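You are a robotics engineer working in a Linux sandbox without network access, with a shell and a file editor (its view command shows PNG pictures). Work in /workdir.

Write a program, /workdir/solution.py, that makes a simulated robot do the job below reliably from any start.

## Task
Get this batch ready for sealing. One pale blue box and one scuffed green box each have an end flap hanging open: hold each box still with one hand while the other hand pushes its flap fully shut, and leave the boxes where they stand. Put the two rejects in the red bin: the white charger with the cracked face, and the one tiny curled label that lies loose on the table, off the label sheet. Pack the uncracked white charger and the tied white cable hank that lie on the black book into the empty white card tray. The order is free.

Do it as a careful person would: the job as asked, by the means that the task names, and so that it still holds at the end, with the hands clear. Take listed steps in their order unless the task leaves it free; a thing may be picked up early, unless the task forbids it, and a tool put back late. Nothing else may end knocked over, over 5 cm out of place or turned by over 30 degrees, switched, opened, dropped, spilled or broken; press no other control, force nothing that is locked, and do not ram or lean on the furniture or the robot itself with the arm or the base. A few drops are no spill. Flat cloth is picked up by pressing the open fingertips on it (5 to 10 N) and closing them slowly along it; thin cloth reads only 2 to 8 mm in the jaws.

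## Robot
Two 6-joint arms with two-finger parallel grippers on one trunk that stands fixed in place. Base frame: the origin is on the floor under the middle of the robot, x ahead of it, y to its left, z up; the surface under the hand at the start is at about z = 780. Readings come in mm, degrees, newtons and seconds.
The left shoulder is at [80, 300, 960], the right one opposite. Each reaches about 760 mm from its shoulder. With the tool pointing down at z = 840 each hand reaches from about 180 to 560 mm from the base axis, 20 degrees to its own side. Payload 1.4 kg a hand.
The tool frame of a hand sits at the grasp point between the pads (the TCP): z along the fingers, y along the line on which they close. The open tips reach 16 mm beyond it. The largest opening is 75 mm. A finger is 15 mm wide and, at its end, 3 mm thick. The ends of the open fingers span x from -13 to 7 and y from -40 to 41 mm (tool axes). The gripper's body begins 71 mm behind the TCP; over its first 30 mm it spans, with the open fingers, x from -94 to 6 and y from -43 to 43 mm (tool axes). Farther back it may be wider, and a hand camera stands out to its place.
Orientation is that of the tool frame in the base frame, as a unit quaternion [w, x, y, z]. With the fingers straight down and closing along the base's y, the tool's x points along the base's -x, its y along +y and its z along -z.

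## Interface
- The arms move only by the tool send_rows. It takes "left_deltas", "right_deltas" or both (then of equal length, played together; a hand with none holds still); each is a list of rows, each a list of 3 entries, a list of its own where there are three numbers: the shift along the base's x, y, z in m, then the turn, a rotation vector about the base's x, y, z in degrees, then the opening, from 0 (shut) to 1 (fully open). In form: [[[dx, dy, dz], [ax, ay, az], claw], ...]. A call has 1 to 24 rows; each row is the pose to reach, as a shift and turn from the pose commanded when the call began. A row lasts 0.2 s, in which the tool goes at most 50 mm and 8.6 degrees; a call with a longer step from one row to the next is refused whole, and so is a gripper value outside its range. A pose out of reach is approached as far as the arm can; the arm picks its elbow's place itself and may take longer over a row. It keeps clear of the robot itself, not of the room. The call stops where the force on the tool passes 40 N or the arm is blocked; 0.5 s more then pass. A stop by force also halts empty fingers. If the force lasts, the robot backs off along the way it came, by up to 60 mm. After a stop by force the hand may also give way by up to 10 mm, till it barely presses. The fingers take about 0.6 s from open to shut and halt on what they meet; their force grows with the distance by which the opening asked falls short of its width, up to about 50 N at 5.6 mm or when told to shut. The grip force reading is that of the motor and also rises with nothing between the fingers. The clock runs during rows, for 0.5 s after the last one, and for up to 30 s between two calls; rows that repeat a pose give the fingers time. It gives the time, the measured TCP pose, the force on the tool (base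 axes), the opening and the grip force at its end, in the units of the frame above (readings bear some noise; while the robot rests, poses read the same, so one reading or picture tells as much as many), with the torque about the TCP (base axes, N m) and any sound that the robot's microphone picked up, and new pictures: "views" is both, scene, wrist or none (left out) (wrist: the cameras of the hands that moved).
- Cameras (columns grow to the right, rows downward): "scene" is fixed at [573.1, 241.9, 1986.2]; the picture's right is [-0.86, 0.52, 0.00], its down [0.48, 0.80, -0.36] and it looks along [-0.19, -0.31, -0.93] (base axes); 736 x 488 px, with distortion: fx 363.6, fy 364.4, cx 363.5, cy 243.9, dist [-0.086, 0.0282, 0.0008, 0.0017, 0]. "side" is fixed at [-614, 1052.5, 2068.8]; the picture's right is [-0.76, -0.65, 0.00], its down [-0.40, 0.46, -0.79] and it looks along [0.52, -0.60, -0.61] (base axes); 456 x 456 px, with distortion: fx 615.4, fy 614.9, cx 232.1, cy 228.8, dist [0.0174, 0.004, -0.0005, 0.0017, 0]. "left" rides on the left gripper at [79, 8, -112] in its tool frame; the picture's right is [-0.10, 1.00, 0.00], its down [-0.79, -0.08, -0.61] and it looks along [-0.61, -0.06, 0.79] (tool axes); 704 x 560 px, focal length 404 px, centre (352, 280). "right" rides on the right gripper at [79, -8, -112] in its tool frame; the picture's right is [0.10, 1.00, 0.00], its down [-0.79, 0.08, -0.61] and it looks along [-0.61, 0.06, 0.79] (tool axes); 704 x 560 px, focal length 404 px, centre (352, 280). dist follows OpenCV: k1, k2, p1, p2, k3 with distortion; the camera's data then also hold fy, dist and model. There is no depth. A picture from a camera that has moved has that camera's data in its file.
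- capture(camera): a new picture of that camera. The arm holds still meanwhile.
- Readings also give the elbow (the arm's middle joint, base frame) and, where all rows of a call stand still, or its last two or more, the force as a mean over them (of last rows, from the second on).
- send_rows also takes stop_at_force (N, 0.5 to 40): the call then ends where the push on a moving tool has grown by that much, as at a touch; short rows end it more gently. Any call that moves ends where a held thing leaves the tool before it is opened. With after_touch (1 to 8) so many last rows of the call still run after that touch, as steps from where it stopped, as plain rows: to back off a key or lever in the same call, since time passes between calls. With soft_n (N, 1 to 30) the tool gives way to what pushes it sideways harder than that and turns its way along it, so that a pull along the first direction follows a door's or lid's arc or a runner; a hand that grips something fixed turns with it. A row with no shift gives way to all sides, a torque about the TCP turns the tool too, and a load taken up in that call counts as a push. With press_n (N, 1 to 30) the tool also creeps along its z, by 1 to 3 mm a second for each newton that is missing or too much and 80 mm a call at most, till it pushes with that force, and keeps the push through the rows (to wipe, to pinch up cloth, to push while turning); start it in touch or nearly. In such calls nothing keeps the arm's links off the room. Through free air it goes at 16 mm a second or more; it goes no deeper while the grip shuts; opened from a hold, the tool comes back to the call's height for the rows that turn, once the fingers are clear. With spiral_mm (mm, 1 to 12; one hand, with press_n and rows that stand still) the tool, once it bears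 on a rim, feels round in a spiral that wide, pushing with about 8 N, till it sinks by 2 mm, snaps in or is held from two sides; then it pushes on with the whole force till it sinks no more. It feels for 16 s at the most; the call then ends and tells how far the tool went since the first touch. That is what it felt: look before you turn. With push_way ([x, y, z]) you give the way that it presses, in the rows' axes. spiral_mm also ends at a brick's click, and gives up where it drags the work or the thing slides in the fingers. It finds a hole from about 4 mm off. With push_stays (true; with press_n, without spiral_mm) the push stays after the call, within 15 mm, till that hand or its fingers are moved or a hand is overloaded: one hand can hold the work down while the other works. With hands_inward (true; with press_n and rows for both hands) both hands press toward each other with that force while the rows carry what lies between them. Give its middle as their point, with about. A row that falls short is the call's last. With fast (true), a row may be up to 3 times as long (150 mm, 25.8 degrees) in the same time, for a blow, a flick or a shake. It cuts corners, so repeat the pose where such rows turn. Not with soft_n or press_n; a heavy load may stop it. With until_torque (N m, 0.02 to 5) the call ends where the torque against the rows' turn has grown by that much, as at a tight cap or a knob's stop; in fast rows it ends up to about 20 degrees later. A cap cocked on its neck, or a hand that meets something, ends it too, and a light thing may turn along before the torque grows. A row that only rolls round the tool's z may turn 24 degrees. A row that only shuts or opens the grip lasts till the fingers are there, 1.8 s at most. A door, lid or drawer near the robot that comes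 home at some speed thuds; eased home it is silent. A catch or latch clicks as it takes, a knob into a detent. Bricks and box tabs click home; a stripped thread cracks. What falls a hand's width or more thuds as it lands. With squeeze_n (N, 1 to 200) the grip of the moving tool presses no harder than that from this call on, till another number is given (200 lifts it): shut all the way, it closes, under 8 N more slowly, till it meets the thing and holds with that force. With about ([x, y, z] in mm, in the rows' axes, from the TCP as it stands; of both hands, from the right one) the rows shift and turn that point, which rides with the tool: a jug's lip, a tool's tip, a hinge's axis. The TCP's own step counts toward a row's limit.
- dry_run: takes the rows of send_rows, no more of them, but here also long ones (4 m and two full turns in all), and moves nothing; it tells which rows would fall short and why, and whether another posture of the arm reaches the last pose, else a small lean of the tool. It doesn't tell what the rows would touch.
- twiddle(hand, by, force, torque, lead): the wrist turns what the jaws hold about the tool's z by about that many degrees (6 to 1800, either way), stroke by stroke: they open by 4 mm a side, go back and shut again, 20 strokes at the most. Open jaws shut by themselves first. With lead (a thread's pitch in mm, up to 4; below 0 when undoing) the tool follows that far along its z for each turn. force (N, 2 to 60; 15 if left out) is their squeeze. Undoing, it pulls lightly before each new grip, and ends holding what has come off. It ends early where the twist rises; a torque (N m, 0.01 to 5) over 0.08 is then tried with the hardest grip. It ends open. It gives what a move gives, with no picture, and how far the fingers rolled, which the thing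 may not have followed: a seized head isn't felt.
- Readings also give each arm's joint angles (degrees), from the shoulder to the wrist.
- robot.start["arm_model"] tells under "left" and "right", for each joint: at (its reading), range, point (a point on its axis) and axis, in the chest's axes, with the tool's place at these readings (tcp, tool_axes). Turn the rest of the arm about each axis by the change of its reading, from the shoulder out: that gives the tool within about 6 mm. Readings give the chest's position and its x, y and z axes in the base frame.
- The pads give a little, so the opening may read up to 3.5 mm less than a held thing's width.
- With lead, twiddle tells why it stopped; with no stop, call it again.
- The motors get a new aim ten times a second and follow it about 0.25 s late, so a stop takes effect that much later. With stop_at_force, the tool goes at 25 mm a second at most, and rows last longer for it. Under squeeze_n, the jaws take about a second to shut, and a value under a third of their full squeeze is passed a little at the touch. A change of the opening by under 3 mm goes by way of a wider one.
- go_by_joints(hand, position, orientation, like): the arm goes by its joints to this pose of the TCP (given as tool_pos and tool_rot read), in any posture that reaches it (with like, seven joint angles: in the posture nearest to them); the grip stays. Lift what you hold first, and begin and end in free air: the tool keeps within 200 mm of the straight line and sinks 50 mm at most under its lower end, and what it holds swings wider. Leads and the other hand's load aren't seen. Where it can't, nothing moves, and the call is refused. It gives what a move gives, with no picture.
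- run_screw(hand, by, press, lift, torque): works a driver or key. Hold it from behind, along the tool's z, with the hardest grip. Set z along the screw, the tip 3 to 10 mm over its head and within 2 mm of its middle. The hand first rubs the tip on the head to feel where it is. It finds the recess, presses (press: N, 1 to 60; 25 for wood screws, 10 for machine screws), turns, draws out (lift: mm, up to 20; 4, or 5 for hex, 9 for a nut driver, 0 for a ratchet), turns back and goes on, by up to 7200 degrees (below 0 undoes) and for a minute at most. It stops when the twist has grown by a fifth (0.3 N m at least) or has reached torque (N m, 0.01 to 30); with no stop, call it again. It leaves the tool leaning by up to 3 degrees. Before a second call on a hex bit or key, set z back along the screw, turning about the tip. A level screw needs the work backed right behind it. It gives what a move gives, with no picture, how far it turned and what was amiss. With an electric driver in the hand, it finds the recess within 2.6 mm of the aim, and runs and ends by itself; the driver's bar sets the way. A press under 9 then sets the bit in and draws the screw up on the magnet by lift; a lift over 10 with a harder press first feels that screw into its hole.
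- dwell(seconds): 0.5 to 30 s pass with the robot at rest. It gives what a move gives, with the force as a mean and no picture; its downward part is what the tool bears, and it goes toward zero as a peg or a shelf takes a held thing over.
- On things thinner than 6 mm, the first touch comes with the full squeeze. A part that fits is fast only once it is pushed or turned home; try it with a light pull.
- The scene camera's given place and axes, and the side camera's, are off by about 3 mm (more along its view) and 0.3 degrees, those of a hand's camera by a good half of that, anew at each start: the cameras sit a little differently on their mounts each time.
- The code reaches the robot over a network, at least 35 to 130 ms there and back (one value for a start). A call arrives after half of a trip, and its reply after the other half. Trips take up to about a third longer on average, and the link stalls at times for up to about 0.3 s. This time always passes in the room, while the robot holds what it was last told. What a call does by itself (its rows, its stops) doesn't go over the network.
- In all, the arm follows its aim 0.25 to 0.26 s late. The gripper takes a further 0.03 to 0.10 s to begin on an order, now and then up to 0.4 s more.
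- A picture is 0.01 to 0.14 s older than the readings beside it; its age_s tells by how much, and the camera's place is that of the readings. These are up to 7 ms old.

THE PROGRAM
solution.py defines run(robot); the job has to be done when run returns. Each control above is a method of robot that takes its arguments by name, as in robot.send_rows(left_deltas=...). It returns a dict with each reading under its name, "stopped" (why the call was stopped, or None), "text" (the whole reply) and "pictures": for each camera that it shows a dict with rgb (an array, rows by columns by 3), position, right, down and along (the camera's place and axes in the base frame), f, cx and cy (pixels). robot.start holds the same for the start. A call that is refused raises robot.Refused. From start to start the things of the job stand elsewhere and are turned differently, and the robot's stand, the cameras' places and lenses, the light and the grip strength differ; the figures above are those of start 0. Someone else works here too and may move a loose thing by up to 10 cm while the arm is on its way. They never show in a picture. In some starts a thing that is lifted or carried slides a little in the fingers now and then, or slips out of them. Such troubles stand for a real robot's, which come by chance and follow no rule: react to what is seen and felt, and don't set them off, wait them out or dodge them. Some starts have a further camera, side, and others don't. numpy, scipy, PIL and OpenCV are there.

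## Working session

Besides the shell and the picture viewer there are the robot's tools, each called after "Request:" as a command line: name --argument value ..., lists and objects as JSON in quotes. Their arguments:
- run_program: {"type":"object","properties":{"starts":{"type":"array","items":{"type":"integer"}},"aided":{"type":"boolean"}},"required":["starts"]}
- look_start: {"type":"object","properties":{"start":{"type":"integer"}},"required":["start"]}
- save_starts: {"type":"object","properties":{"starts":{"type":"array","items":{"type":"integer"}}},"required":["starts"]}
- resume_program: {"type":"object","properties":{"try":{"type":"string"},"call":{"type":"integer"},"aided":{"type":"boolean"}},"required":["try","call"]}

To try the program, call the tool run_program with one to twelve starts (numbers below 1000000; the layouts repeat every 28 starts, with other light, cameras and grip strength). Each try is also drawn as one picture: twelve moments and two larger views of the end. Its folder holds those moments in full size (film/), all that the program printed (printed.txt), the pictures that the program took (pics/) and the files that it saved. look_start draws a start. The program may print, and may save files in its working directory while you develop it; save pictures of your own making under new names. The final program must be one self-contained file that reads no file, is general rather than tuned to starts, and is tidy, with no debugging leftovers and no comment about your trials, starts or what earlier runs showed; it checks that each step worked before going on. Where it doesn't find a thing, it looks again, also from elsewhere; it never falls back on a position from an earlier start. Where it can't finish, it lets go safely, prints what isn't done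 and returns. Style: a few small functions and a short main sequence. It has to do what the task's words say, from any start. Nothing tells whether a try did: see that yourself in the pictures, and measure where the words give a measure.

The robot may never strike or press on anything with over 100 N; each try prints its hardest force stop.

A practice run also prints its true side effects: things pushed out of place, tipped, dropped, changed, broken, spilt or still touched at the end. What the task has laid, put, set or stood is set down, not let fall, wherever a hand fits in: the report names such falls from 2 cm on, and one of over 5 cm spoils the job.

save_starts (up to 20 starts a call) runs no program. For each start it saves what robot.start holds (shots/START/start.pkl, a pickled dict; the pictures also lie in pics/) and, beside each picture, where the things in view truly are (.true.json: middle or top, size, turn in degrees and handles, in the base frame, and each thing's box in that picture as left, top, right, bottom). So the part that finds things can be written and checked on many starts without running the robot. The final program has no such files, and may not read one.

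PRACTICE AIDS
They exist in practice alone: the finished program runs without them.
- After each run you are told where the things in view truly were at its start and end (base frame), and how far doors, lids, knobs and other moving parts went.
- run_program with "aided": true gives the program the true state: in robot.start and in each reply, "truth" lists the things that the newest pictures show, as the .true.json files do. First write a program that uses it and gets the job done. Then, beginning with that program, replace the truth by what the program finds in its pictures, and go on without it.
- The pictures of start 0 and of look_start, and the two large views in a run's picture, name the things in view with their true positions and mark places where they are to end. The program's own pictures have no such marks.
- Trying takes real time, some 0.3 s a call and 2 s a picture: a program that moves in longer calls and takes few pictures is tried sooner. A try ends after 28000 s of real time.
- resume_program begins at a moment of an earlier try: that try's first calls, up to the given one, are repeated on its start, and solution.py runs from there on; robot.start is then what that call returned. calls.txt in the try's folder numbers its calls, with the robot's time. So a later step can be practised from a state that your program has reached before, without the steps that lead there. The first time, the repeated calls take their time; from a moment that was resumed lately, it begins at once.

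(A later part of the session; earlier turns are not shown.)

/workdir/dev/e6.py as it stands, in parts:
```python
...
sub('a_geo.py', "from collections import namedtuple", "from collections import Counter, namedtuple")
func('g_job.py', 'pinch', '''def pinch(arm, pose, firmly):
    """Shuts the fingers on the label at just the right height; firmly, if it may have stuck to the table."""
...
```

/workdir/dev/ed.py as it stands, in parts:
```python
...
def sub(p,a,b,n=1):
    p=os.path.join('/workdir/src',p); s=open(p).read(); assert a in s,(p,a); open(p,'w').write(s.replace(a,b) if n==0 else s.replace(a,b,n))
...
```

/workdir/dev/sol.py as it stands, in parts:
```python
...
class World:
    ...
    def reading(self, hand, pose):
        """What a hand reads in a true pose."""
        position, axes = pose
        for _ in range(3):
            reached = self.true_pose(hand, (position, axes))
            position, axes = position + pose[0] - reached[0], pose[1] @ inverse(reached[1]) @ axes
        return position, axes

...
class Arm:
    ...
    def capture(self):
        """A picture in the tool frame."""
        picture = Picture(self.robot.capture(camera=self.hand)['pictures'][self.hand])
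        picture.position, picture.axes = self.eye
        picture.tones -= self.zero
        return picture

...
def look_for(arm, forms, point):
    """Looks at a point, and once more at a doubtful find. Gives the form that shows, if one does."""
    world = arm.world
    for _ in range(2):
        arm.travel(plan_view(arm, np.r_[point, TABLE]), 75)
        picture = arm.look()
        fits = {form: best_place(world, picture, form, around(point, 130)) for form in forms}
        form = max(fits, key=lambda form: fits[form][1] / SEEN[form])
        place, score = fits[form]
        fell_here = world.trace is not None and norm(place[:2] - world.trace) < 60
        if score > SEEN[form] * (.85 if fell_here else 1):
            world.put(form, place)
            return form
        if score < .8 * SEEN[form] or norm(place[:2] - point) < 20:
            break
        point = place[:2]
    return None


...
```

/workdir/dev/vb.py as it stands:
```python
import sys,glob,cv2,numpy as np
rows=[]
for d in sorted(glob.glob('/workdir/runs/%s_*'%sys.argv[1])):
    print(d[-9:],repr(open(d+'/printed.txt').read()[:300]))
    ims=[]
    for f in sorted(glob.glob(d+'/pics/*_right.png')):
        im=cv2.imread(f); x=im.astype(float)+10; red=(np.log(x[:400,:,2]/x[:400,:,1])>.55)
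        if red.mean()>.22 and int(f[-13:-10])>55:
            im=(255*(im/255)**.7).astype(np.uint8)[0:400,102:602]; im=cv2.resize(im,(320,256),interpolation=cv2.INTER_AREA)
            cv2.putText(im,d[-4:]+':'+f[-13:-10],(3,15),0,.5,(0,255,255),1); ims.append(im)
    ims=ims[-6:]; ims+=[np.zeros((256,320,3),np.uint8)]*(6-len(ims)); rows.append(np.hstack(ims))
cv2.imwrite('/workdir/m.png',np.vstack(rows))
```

```bash
cd /workdir; grep -n "charger" runs/079_start2019/log.txt | head -12 | cut -c1-150; awk '/> pick_up left/{c=1} c' runs/079_start2019/log.txt | head -22 | cut -c1-150; sed -n 108,126p runs/078_start2019/calls.txt | tr '\n' ';'; cat > solution.py <<'EOF'
def run(robot):
    r = robot.dwell(seconds=.5)
    print({k: r[k] for k in r if k.startswith('left')})
    for c in ('left', 'side', 'scene'):
        r = robot.capture(camera=c)
        print([t for t in r.get('truth', []) if t['name'] in ('wall charger', 'card tray', 'card tray inside')])
EOF
```

```text
39:  best 8 charger [ 519.4  445.  -316.9] 0.75 d  0.5s
41:  best 5 cracked charger [ 483.8 -242.5  -86.5] 0.87 d  0.5s
65:> pick_up left charger tray @30
66:  plan_grasp left charger [517.7 446.8 813. ] head -47 tilt 15 lean 0 w 66 cost 8 slack 14 0.3s
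70:  best 33 charger [ 519.9  445.9 -315.7] 0.78 d [0.5 1.  1.2] 0.5s
74:  best 36 charger [ 519.9  445.8 -316.5] 0.69 d [-0.1 -0.2 -0.8] 0.4s
87:  best 47 charger [ 511.4  452.5 -449.5] 0.27 d  0.5s
> pick_up left charger tray @30
  plan_grasp left charger [517.7 446.8 813. ] head -47 tilt 15 lean 0 w 66 cost 8 slack 14 0.3s
    31  87.0 l 23 [508.3 456.8 908. ] err [-3.  -0.8  7. ] 1.1 F [-1.6 -0.9  0.8] w 66.0  
    32  87.7 l 1 [508.3 456.8 908. ] err [-2.5 -0.7 -4.8] 0.6 F [-10.9  -5.1  -2.5] w 66.0  
  look 33 left True 0.86/140 jump [ 0.8 -1.4 -2.6] 0.4
  best 33 charger [ 519.9  445.9 -315.7] 0.78 d [0.5 1.  1.2] 0.5s
    34  90.5 l 2 [518.2 447.8 853.8] err [3.6 2.1 4.8] 1.3 F [0.9 1.  0.7] w 66.0  
    35  91.4 l 1 [518.2 447.8 853.8] err [-0.7 -0.3 -2.9] 0.5 F [-8.3 -3.2  0.3] w 66.0  
  look 36 left True 0.87/85 jump [-0.2  0.8 -0.2] 0.2
  best 36 charger [ 519.9  445.8 -316.5] 0.69 d [-0.1 -0.2 -0.8] 0.4s
    37  93.2 l 1 [518.1 447.6 841.8] err [ 1.  -0.3  2. ] 0.6 F [-0.4  1.2  2.5] w 66.0 G 
    38  94.0 l 1 [518.1 447.6 841.8] err [-0.  -0.7 -0.4] 0.1 F [0.1 1.  0.6] w 66.0 G 
    39  95.4 l 1 [518.1 447.6 827.4] err [-0.3 -1.1  1.2] 0.1 F [-1.5 -0.5  2.2] w 66.0 G 
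    40  96.8 l 1 [518.1 447.6 813. ] err [0.7 0.2 0.3] 0.1 F [0.3 0.1 2.1] w 66.0 G 
  =lower 0.3179988824656448
    41  98.3 l 1 [518.8 447.8 813.3] err [-0.8  0.3 -1. ] 0.3 F [1.7 0.5 2.4] w 45.2 G 
    42  99.3 l 1 [518.1 447.6 827.4] err [ -4.5  -2.1 -10.8] 1.4 F [-0.1  1.4 -0.8] w 45.2  
    43 100.1 l 1 [518.1 447.6 827.4] err [-1.9  0.7 -5.2] 0.8 F [-2.5 -1.3 -2.8] w 45.2  
    44 101.3 l 1 [518.1 447.6 841.8] err [ 0.8 -0.9 -1. ] 0.1 F [ 0.3  0.8 -3.3] w 45.2  
    45 102.3 l 1 [518.1 447.6 853.8] err [1.4 0.3 0.6] 0.1 F [ 1.9  1.3 -2.1] w 45.2  
    46 104.3 l 1 [508.7 457.6 908. ] err [-0.8 -1.6 -1.7] 0.2 F [ 1.2  0.8 -2.9] w 45.2  
  look 47 left True 0.95/147 jump [ 0.2 -1.2  0.1] 0.4
108 235.1 s send_rows;109 236.3 s send_rows;110 237.7 s send_rows;111 239.2 s send_rows;112 240.2 s send_rows;113 241.0 s send_rows;114 241.8 s send_rows;115 243.0 s send_rows;116 245.2 s send_rows;117 245.3 s capture;118 252.2 s send_rows;119 252.2 s capture;120 254.6 s send_rows;121 255.4 s send_rows;122 256.2 s send_rows;123 256.3 s capture;124 258.4 s send_rows;125 259.2 s send_rows;126 261.4 s send_rows;
```

Request:
resume_program --try "078_start2019" --call 132 --aided true

```text
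start 2019: the program ran to its end; ended at 269 s after 4 calls; force stops 0; side effects: charger is still touched; picture: runs/080_start2019/film.png
truly, at the start (base frame, mm): unsealed speaker box middle [520.0, -110.0, 811.0], turned -90.0 degrees; flap of the unsealed speaker box middle [429.0, -110.0, 801.0], turned to 51.4 degrees (shut 0.0, open 70.0); scuffed charger box middle [370.0, 60.0, 799.0], turned 0.0 degrees; flap of the scuffed charger box middle [370.0, -28.0, 802.0], turned to 47.6 degrees (shut 0.0, open 70.0); cracked wall charger middle [476.0, -237.0, 793.0], turned -85.0 degrees; curled stray label middle [430.0, -250.0, 780.0], turned -90.0 degrees; wall charger middle [523.0, 441.0, 806.0], turned 44.0 degrees; card tray inside top [523.0, 125.0, 782.0], turned -86.0 degrees; tied cable hank middle [494.0, 355.0, 801.0], turned 115.0 degrees; tally book middle [500.0, 370.0, 786.0], turned 0.0 degrees; rear flap of the scuffed charger box middle [370.0, 134.0, 796.0], turned to 0.0 degrees (shut 0.0, open 70.0); reject bin middle [447.0, -506.0, 842.0], turned -114.0 degrees; card tray middle [523.0, 125.0, 793.0], turned -86.0 degrees; pocket speaker middle [526.0, -110.0, 805.0], turned -90.0 degrees; flap of the sealed speaker box marked f middle [658.0, -331.0, 874.0], turned to -0.0 degrees (shut 0.0, open 70.0); flap of the sealed charger box marked c middle [652.0, -221.0, 832.0], turned to 0.0 degrees (shut 0.0, open 70.0)
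truly, at the end (base frame, mm): unsealed speaker box middle [520.0, -110.0, 811.0], turned -90.0 degrees; flap of the unsealed speaker box middle [429.0, -110.0, 801.0], turned to 51.4 degrees (shut 0.0, open 70.0); scuffed charger box middle [370.0, 60.0, 799.0], turned 0.0 degrees; flap of the scuffed charger box middle [370.0, -28.0, 802.0], turned to 47.6 degrees (shut 0.0, open 70.0); cracked wall charger middle [458.0, -513.0, 797.0], turned -115.0 degrees; reject bin top [447.0, -506.0, 784.0], turned -114.0 degrees; wall charger middle [509.0, 111.0, 797.0], turned 5.0 degrees; card tray inside top [525.0, 124.0, 782.0], turned -86.0 degrees; tied cable hank middle [494.0, 355.0, 801.0], turned 115.0 degrees; card tray middle [525.0, 124.0, 793.0], turned -86.0 degrees; rear flap of the scuffed charger box middle [370.0, 134.0, 796.0], turned to 0.0 degrees (shut 0.0, open 70.0); card tray middle [370.0, 60.0, 796.0], turned 0.0 degrees; reject bin middle [447.0, -506.0, 842.0], turned -114.0 degrees; label sheet middle [656.0, 25.0, 780.0], turned -83.0 degrees; end of the label in the third column of the first  middle [695.0, 65.0, 781.0], turned to -0.0 degrees (shut 0.0, open 90.0); end of the label in the fourth column of the first middle [697.0, 51.0, 781.0], turned to -0.0 degrees (shut 0.0, open 90.0)
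truly, parts that move: flap of the unsealed speaker box turns from 0 (shut) to 70 (open) degrees: 51.4 at the start, 51.4 to 51.4 on the way, 51.4 at the end; flap of the scuffed charger box turns from 0 (shut) to 70 (open) degrees: 47.6 at the start, 47.6 to 47.6 on the way, 47.6 at the end; rear flap of the scuffed charger box turns from 0 (shut) to 70 (open) degrees: 0 at the start, 0 to 0 on the way, 0 at the end; flap of the sealed speaker box marked f turns from 0 (shut) to 70 (open) degrees: -0 at the start, -0 to -0 on the way, -0 at the end; flap of the sealed charger box marked c turns from 0 (shut) to 70 (open) degrees: 0 at the start, 0 to 0 on the way, 0 at the end; flap of the loosely sealed speaker box turns from 0 (shut) to 70 (open) degrees: -0 at the start, -0 to -0 on the way, -0 at the end; flap of the sealed speaker box marked d turns from 0 (shut) to 70 (open) degrees: 0 at the start, 0 to 0 on the way, 0 at the end; end of the label in the second column of the secon turns from 0 (shut) to 90 (open) degrees: 0 at the start, 0 to 0 on the way, 0 at the end
{'left_tool_pos': [508.6, 120.0, 819.3], 'left_tool_rot': [0.113, 0.687, 0.713, -0.084], 'left_ft_force': [-7.6, 2.9, 17.3], 'left_mean force': [-5.24, 2.26, 16.91], 'left_torque': [0.17, 0.47, -0.06], 'left_width': 44.8, 'left_grasp_force': 56.9, 'left_joint angles': [21.8, 49.8, 0.0, 69.0, 52.7, 76.2, -65.1], 'left_elbow': [265.9, 218.0, 1130.1]}
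[{'name': 'wall charger', 'centre': [509.0, 111.0, 797.0], 'size': [46.0, 70.0, 26.0], 'yaw': 5.0, 'tilt': 1, 'foot_top_z': [783.0, 810.0]}, {'name': 'card tray inside', 'top': [525.0, 124.0, 782.0], 'size': [104.0, 118.0], 'yaw': -86.0}, {'name': 'card tray', 'centre': [525.0, 124.0, 793.0], 'size': [109.0, 122.0, 27.0], 'yaw': -86.0, 'tilt': 0, 'foot_top_z': [779.0, 807.0]}, {'name': 'card tray', 'centre': [370.0, 60.0, 796.0], 'size': [109.0, 122.0, 27.0], 'yaw': 0.0, 'tilt': 0, 'foot_top_z': [782.0, 809.0]}]
[{'name': 'wall charger', 'centre': [509.0, 111.0, 797.0], 'size': [46.0, 70.0, 26.0], 'yaw': 5.0, 'tilt': 1, 'foot_top_z': [783.0, 810.0]}, {'name': 'card tray inside', 'top': [525.0, 124.0, 782.0], 'size': [104.0, 118.0], 'yaw': -86.0}, {'name': 'card tray', 'centre': [525.0, 124.0, 793.0], 'size': [109.0, 122.0, 27.0], 'yaw': -86.0, 'tilt': 0, 'foot_top_z': [779.0, 807.0]}, {'name': 'card tray', 'centre': [370.0, 60.0, 796.0], 'size': [109.0, 122.0, 27.0], 'yaw': 0.0, 'tilt': 0, 'foot_top_z': [782.0, 809.0]}]
[{'name': 'wall charger', 'centre': [509.0, 111.0, 797.0], 'size': [46.0, 70.0, 26.0], 'yaw': 5.0, 'tilt': 1, 'foot_top_z': [783.0, 810.0]}, {'name': 'card tray inside', 'top': [525.0, 124.0, 782.0], 'size': [104.0, 118.0], 'yaw': -86.0}, {'name': 'card tray', 'centre': [525.0, 124.0, 793.0], 'size': [109.0, 122.0, 27.0], 'yaw': -86.0, 'tilt': 0, 'foot_top_z': [779.0, 807.0]}, {'name': 'card tray', 'centre': [370.0, 60.0, 796.0], 'size': [109.0, 122.0, 27.0], 'yaw': 0.0, 'tilt': 0, 'foot_top_z': [782.0, 809.0]}]
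```

```bash
cd /workdir; cp final_v10.py solution.py; ls runs/079_start2019/pics | grep left.png | tr '\n' ' '; cd dev; cat > mq.py <<'EOF'
import sys,cv2,numpy as np
ims=[]
for a in sys.argv[1:]:
    run,ns=a.split(':')
    for n in ns.split(','):
        im=cv2.imread('/workdir/runs/%s/pics/%03d_left.png'%(run,int(n))); im=(255*(im/255)**.7).astype(np.uint8)[90:350,202:502].copy()
        cv2.putText(im,run[:3]+':'+n,(3,15),0,.5,(0,255,255),1); ims.append(im)
ims+=[0*ims[0]]*(-len(ims)%5); cv2.imwrite('/workdir/m.png',np.vstack([np.hstack(ims[i:i+5]) for i in range(0,len(ims),5)]))
EOF
ls ../runs/080_start2019/pics; F=$(ls ../runs/079_start2019/pics | grep left.png | tail -4 | cut -c1-3 | tr '\n' ',' | sed 's/,$//'); python3 mq.py 078_start2019:139,142,146,169,171,227,393,397,399 079_start2019:$F
```

```text
000_left.png 010_left.png 012_left.png 016_left.png 019_left.png 041_left.png 044_left.png 058_left.png 062_left.png 065_left.png 084_left.png 159_left.json
159_left.png
160_side.json
160_side.png
161_scene.json
161_scene.png
```

View /workdir/m.png

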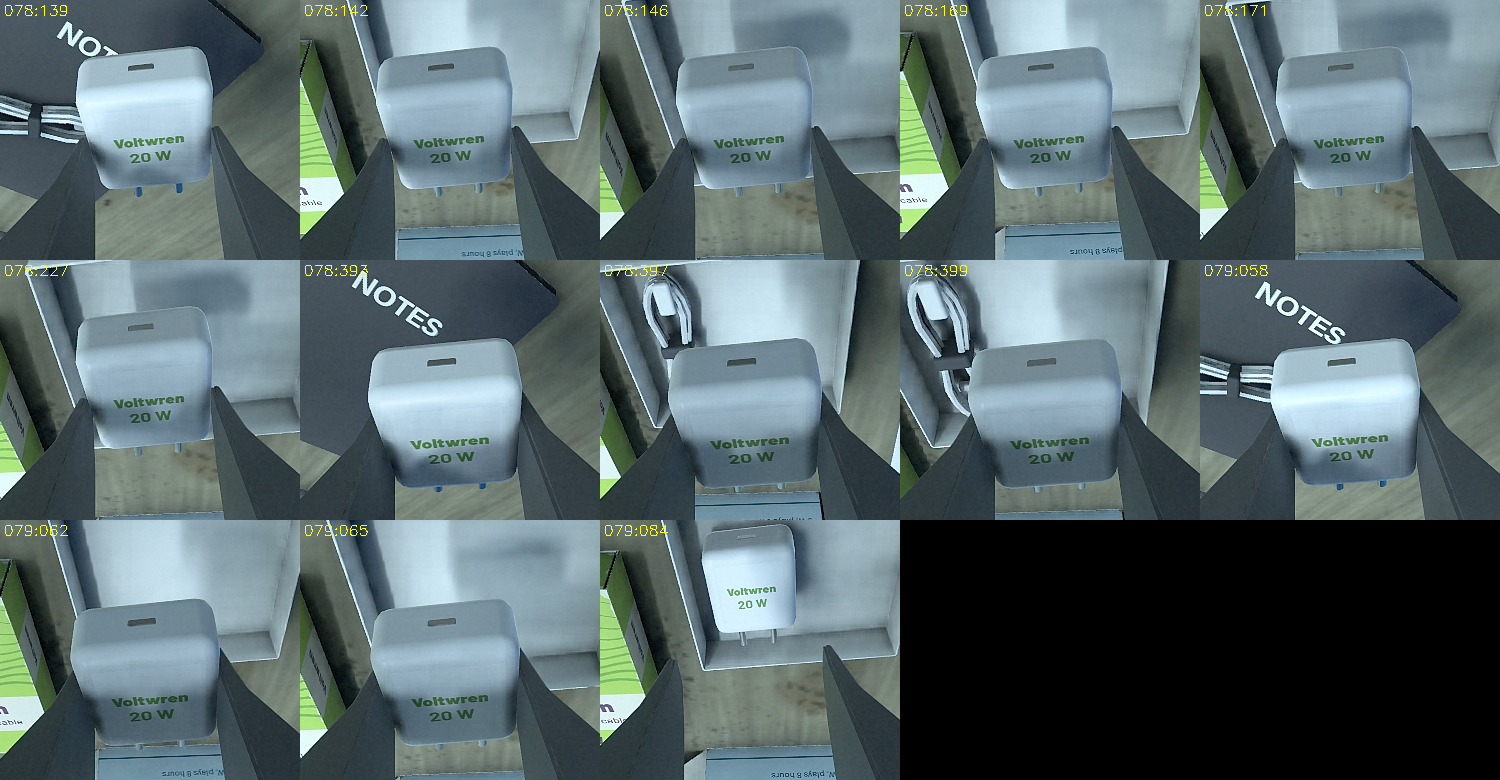

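```bash
cd /workdir/dev && python3 - <<'EOF'
from ed import *
sub('g_job.py', '''    for _ in range(2):
        undone =''', '''    for _ in range(3):
        undone =''')
EOF
sh mk.sh; cp sol.py ../solution.py; diff ../solution.py ../final_v10.py; cp sol.py ../final_v11.py
```

```text
1761c1761
<     for _ in range(3):
---
>     for _ in range(2):
```

Request:
run_program --starts '[3026,3028,3031,3033,3034]'

```text
start 3026: the program ran to its end; ended at 545 s after 242 calls; force stops 0; side effects: none; picture: runs/081_start3026/film.png
truly, at the start (base frame, mm): unsealed speaker box middle [470.0, -60.0, 811.0], turned -90.0 degrees; flap of the unsealed speaker box middle [379.0, -60.0, 801.0], turned to 51.4 degrees (shut 0.0, open 70.0); scuffed charger box middle [320.0, 110.0, 799.0], turned 0.0 degrees; flap of the scuffed charger box middle [320.0, 22.0, 802.0], turned to 47.6 degrees (shut 0.0, open 70.0); cracked wall charger middle [490.0, -231.0, 793.0], turned -101.0 degrees; curled stray label middle [380.0, -200.0, 780.0], turned -90.0 degrees; wall charger middle [457.0, 489.0, 806.0], turned -39.0 degrees; card tray inside top [460.0, 121.0, 782.0], turned -8.0 degrees; tied cable hank middle [489.0, 401.0, 801.0], turned -79.0 degrees; curled stray label end middle [374.0, -200.0, 784.0], turned to -64.0 degrees (shut 0.0, open 90.0); tally book middle [450.0, 420.0, 786.0], turned 0.0 degrees; rear flap of the scuffed charger box middle [320.0, 184.0, 796.0], turned to 0.0 degrees (shut 0.0, open 70.0); pocket speaker middle [476.0, -60.0, 805.0], turned -90.0 degrees; reject bin middle [451.0, -412.0, 842.0], turned -94.0 degrees; card tray middle [460.0, 121.0, 793.0], turned -8.0 degrees; flap of the sealed charger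 box marked c middle [602.0, -171.0, 832.0], turned to 0.0 degrees (shut 0.0, open 70.0)
truly, at the end (base frame, mm): unsealed speaker box middle [471.0, -60.0, 811.0], turned -90.0 degrees; flap of the unsealed speaker box middle [405.0, -60.0, 812.0], turned to -0.0 degrees (shut 0.0, open 70.0); scuffed charger box middle [320.0, 110.0, 799.0], turned 0.0 degrees; flap of the scuffed charger box middle [320.0, 36.0, 796.0], turned to 0.0 degrees (shut 0.0, open 70.0); cracked wall charger middle [421.0, -405.0, 797.0], turned -104.0 degrees; reject bin top [451.0, -412.0, 784.0], turned -94.0 degrees; wall charger middle [454.0, 139.0, 797.0], turned -98.0 degrees; card tray inside top [460.0, 120.0, 782.0], turned -8.0 degrees; tied cable hank middle [457.0, 91.0, 791.0], turned -102.0 degrees; reject bin middle [451.0, -412.0, 842.0], turned -94.0 degrees; tally book middle [450.0, 420.0, 786.0], turned 0.0 degrees
truly, parts that move: flap of the unsealed speaker box turns from 0 (shut) to 70 (open) degrees: 51.4 at the start, -0 to 51.6 on the way, -0 at the end; flap of the scuffed charger box turns from 0 (shut) to 70 (open) degrees: 47.6 at the start, 0 to 47.9 on the way, 0 at the end; curled stray label end turns from 0 (shut) to 90 (open) degrees: -64 at the start, -90.3 to 0.1 on the way, 0.1 at the end; rear flap of the scuffed charger box turns from 0 (shut) to 70 (open) degrees: 0 at the start, 0 to 0 on the way, 0 at the end; flap of the sealed charger box marked c turns from 0 (shut) to 70 (open) degrees: 0 at the start, 0 to 0 on the way, 0 at the end; flap of the sealed speaker box marked f turns from 0 (shut) to 70 (open) degrees: -0 at the start, -0 to -0 on the way, -0 at the end; end of the label in the first column of the second turns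 from 0 (shut) to 90 (open) degrees: 0 at the start, 0 to 0 on the way, 0 at the end; end of the label in the second column of the first turns from 0 (shut) to 90 (open) degrees: -0 at the start, -0 to -0 on the way, -0 at the end

start 3028: the program ran to its end; ended at 582 s after 266 calls; force stops 0; side effects: none; picture: runs/081_start3028/film.png
truly, at the start (base frame, mm): unsealed speaker box middle [570.0, -210.0, 811.0], turned -90.0 degrees; flap of the unsealed speaker box middle [479.0, -210.0, 801.0], turned to 51.4 degrees (shut 0.0, open 70.0); scuffed charger box middle [420.0, -40.0, 799.0], turned 0.0 degrees; flap of the scuffed charger box middle [420.0, -128.0, 802.0], turned to 47.6 degrees (shut 0.0, open 70.0); cracked wall charger middle [532.0, -370.0, 793.0], turned -15.0 degrees; reject bin top [502.0, -577.0, 784.0], turned 144.0 degrees; curled stray label middle [480.0, -350.0, 780.0], turned -90.0 degrees; wall charger middle [596.0, 219.0, 806.0], turned -74.0 degrees; card tray inside top [578.0, 36.0, 782.0], turned -159.0 degrees; tied cable hank middle [515.0, 207.0, 801.0], turned -169.0 degrees; curled stray label end middle [474.0, -350.0, 784.0], turned to -64.0 degrees (shut 0.0, open 90.0); tally book middle [550.0, 270.0, 786.0], turned 0.0 degrees; pocket speaker middle [576.0, -210.0, 805.0], turned -90.0 degrees; reject bin middle [502.0, -577.0, 842.0], turned 144.0 degrees; flap of the sealed charger box marked c middle [702.0, -321.0, 832.0], turned to 0.0 degrees (shut 0.0, open 70.0); flap of the sealed charger box marked b middle [698.0, -319.0, 799.0], turned to 0.0 degrees (shut 0.0, open 70.0)
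truly, at the end (base frame, mm): unsealed speaker box middle [577.0, -212.0, 811.0], turned -90.0 degrees; flap of the unsealed speaker box middle [512.0, -212.0, 812.0], turned to -0.0 degrees (shut 0.0, open 70.0); scuffed charger box middle [420.0, -40.0, 799.0], turned 0.0 degrees; flap of the scuffed charger box middle [420.0, -114.0, 796.0], turned to 0.0 degrees (shut 0.0, open 70.0); cracked wall charger middle [525.0, -587.0, 797.0], turned -27.0 degrees; reject bin top [502.0, -577.0, 784.0], turned 144.0 degrees; wall charger middle [564.0, 49.0, 797.0], turned -68.0 degrees; card tray inside top [581.0, 31.0, 782.0], turned -159.0 degrees; tied cable hank middle [593.0, 3.0, 791.0], turned -69.0 degrees; reject bin middle [502.0, -577.0, 842.0], turned 144.0 degrees
truly, parts that move: flap of the unsealed speaker box turns from 0 (shut) to 70 (open) degrees: 51.4 at the start, -0 to 51.4 on the way, -0 at the end; flap of the scuffed charger box turns from 0 (shut) to 70 (open) degrees: 47.6 at the start, -0 to 48 on the way, 0 at the end; curled stray label end turns from 0 (shut) to 90 (open) degrees: -64 at the start, -91.4 to -64 on the way, -89.8 at the end; flap of the sealed charger box marked c turns from 0 (shut) to 70 (open) degrees: 0 at the start, 0 to 0 on the way, 0 at the end; flap of the sealed charger box marked b turns from 0 (shut) to 70 (open) degrees: 0 at the start, 0 to 0 on the way, 0 at the end; flap of the sealed speaker box marked f turns from 0 (shut) to 70 (open) degrees: -0 at the start, -0 to -0 on the way, -0 at the end; end of the label in the first column of the first  turns from 0 (shut) to 90 (open) degrees: -0 at the start, -0 to -0 on the way, -0 at the end; end of the label in the first column of the second turns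 from 0 (shut) to 90 (open) degrees: 0 at the start, 0 to 0 on the way, 0 at the end

start 3031: the program ran to its end; ended at 571 s after 257 calls; force stops 0; side effects: none; picture: runs/081_start3031/film.png
truly, at the start (base frame, mm): unsealed speaker box middle [520.0, -160.0, 811.0], turned -90.0 degrees; flap of the unsealed speaker box middle [429.0, -160.0, 801.0], turned to 51.4 degrees (shut 0.0, open 70.0); scuffed charger box middle [370.0, 10.0, 799.0], turned 0.0 degrees; flap of the scuffed charger box middle [370.0, -78.0, 802.0], turned to 47.6 degrees (shut 0.0, open 70.0); cracked wall charger middle [521.0, -322.0, 793.0], turned -5.0 degrees; reject bin top [452.0, -576.0, 784.0], turned 146.0 degrees; curled stray label middle [430.0, -300.0, 780.0], turned -90.0 degrees; wall charger middle [486.0, 349.0, 806.0], turned 170.0 degrees; card tray inside top [577.0, 113.0, 782.0], turned -94.0 degrees; tied cable hank middle [518.0, 254.0, 801.0], turned -89.0 degrees; tally book middle [500.0, 320.0, 786.0], turned 0.0 degrees; pocket speaker middle [526.0, -160.0, 805.0], turned -90.0 degrees; rear flap of the scuffed charger box middle [370.0, 84.0, 796.0], turned to 0.0 degrees (shut 0.0, open 70.0); flap of the sealed charger box marked c middle [652.0, -271.0, 832.0], turned to 0.0 degrees (shut 0.0, open 70.0); seal label middle [646.0, -269.0, 811.0], turned 97.0 degrees; seal label middle [648.0, -258.0, 820.0], turned -83.0 degrees
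truly, at the end (base frame, mm): unsealed speaker box middle [521.0, -160.0, 811.0], turned -90.0 degrees; flap of the unsealed speaker box middle [455.0, -160.0, 812.0], turned to -0.0 degrees (shut 0.0, open 70.0); scuffed charger box middle [370.0, 11.0, 799.0], turned 0.0 degrees; flap of the scuffed charger box middle [370.0, -63.0, 796.0], turned to 0.0 degrees (shut 0.0, open 70.0); cracked wall charger middle [465.0, -542.0, 797.0], turned -23.0 degrees; reject bin top [452.0, -576.0, 784.0], turned 146.0 degrees; wall charger middle [589.0, 132.0, 797.0], turned 83.0 degrees; card tray inside top [577.0, 112.0, 782.0], turned -94.0 degrees; tied cable hank middle [578.0, 83.0, 791.0], turned -97.0 degrees; reject bin middle [452.0, -576.0, 842.0], turned 146.0 degrees
truly, parts that move: flap of the unsealed speaker box turns from 0 (shut) to 70 (open) degrees: 51.4 at the start, -0 to 51.5 on the way, -0 at the end; flap of the scuffed charger box turns from 0 (shut) to 70 (open) degrees: 47.6 at the start, -0 to 48.1 on the way, 0 at the end; rear flap of the scuffed charger box turns from 0 (shut) to 70 (open) degrees: 0 at the start, 0 to 0 on the way, 0 at the end; flap of the sealed charger box marked c turns from 0 (shut) to 70 (open) degrees: 0 at the start, 0 to 0 on the way, 0 at the end; seal end of the sealed charger box marked b turns from 0 (shut) to 90 (open) degrees: 90.3 at the start, 90.3 to 90.3 on the way, 90.3 at the end; seal end of the sealed speaker box marked f turns from 0 (shut) to 90 (open) degrees: 90 at the start, 90 to 90 on the way, 90 at the end; end of the label in the first column of the first  turns from 0 (shut) to 90 (open) degrees: -0 at the start, -0 to -0 on the way, -0 at the end; end of the label in the first column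 of the second turns from 0 (shut) to 90 (open) degrees: 0 at the start, 0 to 0 on the way, 0 at the end

start 3033: the program ran to its end; ended at 556 s after 240 calls; force stops 0; side effects: none; picture: runs/081_start3033/film.png
truly, at the start (base frame, mm): unsealed speaker box middle [570.0, -160.0, 811.0], turned -90.0 degrees; flap of the unsealed speaker box middle [479.0, -160.0, 801.0], turned to 51.4 degrees (shut 0.0, open 70.0); scuffed charger box middle [420.0, 10.0, 799.0], turned 0.0 degrees; flap of the scuffed charger box middle [420.0, -78.0, 802.0], turned to 47.6 degrees (shut 0.0, open 70.0); cracked wall charger middle [547.0, -281.0, 793.0], turned 76.0 degrees; reject bin top [419.0, -446.0, 784.0], turned -177.0 degrees; curled stray label middle [480.0, -300.0, 780.0], turned -90.0 degrees; wall charger middle [511.0, 366.0, 806.0], turned 78.0 degrees; card tray inside top [588.0, 38.0, 782.0], turned 156.0 degrees; tied cable hank middle [524.0, 279.0, 801.0], turned 174.0 degrees; curled stray label end middle [474.0, -300.0, 784.0], turned to -64.0 degrees (shut 0.0, open 90.0); reject bin middle [419.0, -446.0, 842.0], turned -177.0 degrees; tally book middle [550.0, 320.0, 786.0], turned 0.0 degrees; rear flap of the scuffed charger box middle [420.0, 84.0, 796.0], turned to 0.0 degrees (shut 0.0, open 70.0); flap of the sealed charger box marked b middle [698.0, -269.0, 799.0], turned to 0.0 degrees (shut 0.0, open 70.0); card tray middle [588.0, 38.0, 793.0], turned 156.0 degrees
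truly, at the end (base frame, mm): unsealed speaker box middle [574.0, -160.0, 811.0], turned -89.0 degrees; flap of the unsealed speaker box middle [508.0, -161.0, 812.0], turned to -0.0 degrees (shut 0.0, open 70.0); scuffed charger box middle [420.0, 11.0, 799.0], turned 0.0 degrees; flap of the scuffed charger box middle [420.0, -63.0, 796.0], turned to 0.0 degrees (shut 0.0, open 70.0); cracked wall charger middle [416.0, -423.0, 797.0], turned 3.0 degrees; reject bin top [419.0, -446.0, 784.0], turned -177.0 degrees; wall charger middle [604.0, 54.0, 797.0], turned 79.0 degrees; card tray inside top [588.0, 34.0, 782.0], turned 159.0 degrees; tied cable hank middle [565.0, 123.0, 788.0], turned 85.0 degrees; reject bin middle [419.0, -446.0, 842.0], turned -177.0 degrees
truly, parts that move: flap of the unsealed speaker box turns from 0 (shut) to 70 (open) degrees: 51.4 at the start, -0 to 51.5 on the way, -0 at the end; flap of the scuffed charger box turns from 0 (shut) to 70 (open) degrees: 47.6 at the start, -0 to 47.8 on the way, 0 at the end; curled stray label end turns from 0 (shut) to 90 (open) degrees: -64 at the start, -87.2 to -64 on the way, -84.7 at the end; rear flap of the scuffed charger box turns from 0 (shut) to 70 (open) degrees: 0 at the start, 0 to 0 on the way, 0 at the end; flap of the sealed charger box marked b turns from 0 (shut) to 70 (open) degrees: 0 at the start, 0 to 0 on the way, 0 at the end; flap of the loosely sealed speaker box turns from 0 (shut) to 70 (open) degrees: -0 at the start, -0 to -0 on the way, -0 at the end; end of the label in the first column of the first  turns from 0 (shut) to 90 (open) degrees: -0 at the start, -0 to -0 on the way, -0 at the end; end of the label in the second column of the first turns from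 0 (shut) to 90 (open) degrees: -0 at the start, -0 to -0 on the way, -0 at the end
Not done: pack the hank, since the left hand has no way there.

start 3034: the program ran to its end; ended at 550 s after 248 calls; force stops 0; side effects: none; picture: runs/081_start3034/film.png
truly, at the start (base frame, mm): unsealed speaker box middle [570.0, -60.0, 811.0], turned -90.0 degrees; flap of the unsealed speaker box middle [479.0, -60.0, 801.0], turned to 51.4 degrees (shut 0.0, open 70.0); scuffed charger box middle [420.0, 110.0, 799.0], turned 0.0 degrees; flap of the scuffed charger box middle [420.0, 22.0, 802.0], turned to 47.6 degrees (shut 0.0, open 70.0); cracked wall charger middle [602.0, -213.0, 793.0], turned -15.0 degrees; reject bin top [528.0, -414.0, 784.0], turned -127.0 degrees; wall charger middle [512.0, 416.0, 806.0], turned -76.0 degrees; card tray inside top [572.0, 147.0, 782.0], turned -77.0 degrees; tied cable hank middle [603.0, 352.0, 801.0], turned -3.0 degrees; rear flap of the scuffed charger box middle [420.0, 184.0, 796.0], turned to 0.0 degrees (shut 0.0, open 70.0); reject bin middle [528.0, -414.0, 842.0], turned -127.0 degrees; tally book middle [550.0, 420.0, 786.0], turned 0.0 degrees; card tray middle [420.0, 110.0, 796.0], turned 0.0 degrees; card tray middle [572.0, 147.0, 793.0], turned -77.0 degrees; pocket speaker middle [576.0, -60.0, 805.0], turned -90.0 degrees; flap of the sealed speaker box marked f middle [708.0, -281.0, 874.0], turned to -0.0 degrees (shut 0.0, open 70.0)
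truly, at the end (base frame, mm): unsealed speaker box middle [574.0, -60.0, 811.0], turned -90.0 degrees; flap of the unsealed speaker box middle [509.0, -60.0, 812.0], turned to -0.0 degrees (shut 0.0, open 70.0); scuffed charger box middle [420.0, 110.0, 799.0], turned 0.0 degrees; flap of the scuffed charger box middle [420.0, 36.0, 796.0], turned to 0.0 degrees (shut 0.0, open 70.0); cracked wall charger middle [497.0, -392.0, 797.0], turned 53.0 degrees; reject bin top [528.0, -414.0, 784.0], turned -127.0 degrees; wall charger middle [549.0, 150.0, 797.0], turned -166.0 degrees; card tray inside top [572.0, 147.0, 782.0], turned -77.0 degrees; tied cable hank middle [607.0, 153.0, 791.0], turned 10.0 degrees
truly, parts that move: flap of the unsealed speaker box turns from 0 (shut) to 70 (open) degrees: 51.4 at the start, -0 to 51.6 on the way, -0 at the end; flap of the scuffed charger box turns from 0 (shut) to 70 (open) degrees: 47.6 at the start, -0 to 48.2 on the way, 0 at the end; rear flap of the scuffed charger box turns from 0 (shut) to 70 (open) degrees: 0 at the start, 0 to 0 on the way, 0 at the end; flap of the sealed speaker box marked f turns from 0 (shut) to 70 (open) degrees: -0 at the start, -0 to -0 on the way, -0 at the end; seal end of the sealed speaker box marked f turns from 0 (shut) to 90 (open) degrees: 90 at the start, 90 to 90 on the way, 90 at the end; flap of the loosely sealed speaker box turns from 0 (shut) to 70 (open) degrees: -0 at the start, -0 to -0 on the way, -0 at the end; flap of the sealed speaker box marked d turns from 0 (shut) to 70 (open) degrees: 0 at the start, 0 to 0 on the way, 0 at the end; flap of the sealed speaker box marked e turns from 0 (shut) to 70 (open) degrees: 0 at the start, 0 to 0 on the way, 0 at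 the end
```

```bash
cd /workdir/dev; python3 vb.py 081; ls ../runs/081_start3033/pics | head -100; cat ../runs/081_start3033/printed.txt; tail -60 ../runs/081_start3033/calls.txt
```

```text
start3026 ''
start3028 ''
start3031 ''
start3033 'Not done: pack the hank, since the left hand has no way there.\n'
start3034 ''
000_left.json
000_left.png
000_right.json
000_right.png
000_scene.json
000_scene.png
000_side.json
000_side.png
007_scene.json
007_scene.png
010_left.json
010_left.png
012_left.json
012_left.png
016_left.json
016_left.png
020_left.json
020_left.png
030_right.json
030_right.png
034_right.json
034_right.png
038_right.json
038_right.png
042_right.json
042_right.png
046_scene.json
046_scene.png
049_right.json
049_right.png
054_right.json
054_right.png
057_right.json
057_right.png
069_right.json
069_right.png
073_right.json
073_right.png
076_right.json
076_right.png
092_right.json
092_right.png
098_right.json
098_right.png
102_right.json
102_right.png
106_right.json
106_right.png
119_right.json
119_right.png
123_right.json
123_right.png
125_right.json
125_right.png
140_right.json
140_right.png
144_left.json
144_left.png
147_left.json
147_left.png
159_left.json
159_left.png
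163_left.json
163_left.png
166_left.json
166_left.png
179_left.json
179_left.png
182_left.json
182_left.png
186_left.json
186_left.png
194_left.json
194_left.png
198_left.json
198_left.png
207_left.json
207_left.png
211_right.json
211_right.png
214_right.json
214_right.png
217_left.json
217_left.png
231_left.json
231_left.png
244_right.json
244_right.png
247_left.json
247_left.png
249_left.json
249_left.png
252_right.json
252_right.png
268_right.json
268_right.png
Not done: pack the hank, since the left hand has no way there.
181 405.0 s send_rows
182 405.1 s capture
183 410.7 s send_rows
184 413.5 s send_rows
185 413.7 s capture
186 415.3 s send_rows
187 416.8 s send_rows
188 418.4 s send_rows
189 419.9 s send_rows
190 421.1 s send_rows
191 422.4 s send_rows
192 423.4 s send_rows
193 424.2 s send_rows
194 425.1 s send_rows
195 426.2 s send_rows
196 427.1 s send_rows
197 430.7 s send_rows
198 430.9 s capture
199 433.8 s send_rows
200 436.7 s send_rows
201 437.5 s send_rows
202 443.0 s send_rows
203 448.0 s send_rows
204 449.0 s send_rows
205 454.5 s send_rows
206 456.1 s send_rows
207 457.0 s send_rows
208 492.4 s send_rows
209 492.6 s capture
210 501.4 s send_rows
211 503.2 s send_rows
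212 503.4 s capture
213 507.5 s send_rows
214 507.7 s capture
215 512.9 s send_rows
216 515.4 s send_rows
217 515.5 s capture
218 516.9 s send_rows
219 517.9 s send_rows
220 518.9 s send_rows
221 520.0 s send_rows
222 521.0 s send_rows
223 522.1 s send_rows
224 522.9 s send_rows
225 523.8 s send_rows
226 524.6 s send_rows
227 525.5 s send_rows
228 526.5 s send_rows
229 527.4 s send_rows
230 528.2 s send_rows
231 531.2 s send_rows
232 531.4 s capture
233 533.5 s send_rows
234 536.2 s send_rows
235 537.2 s send_rows
236 546.5 s send_rows
237 548.5 s send_rows
238 549.3 s send_rows
239 554.8 s send_rows
240 556.0 s send_rows
```

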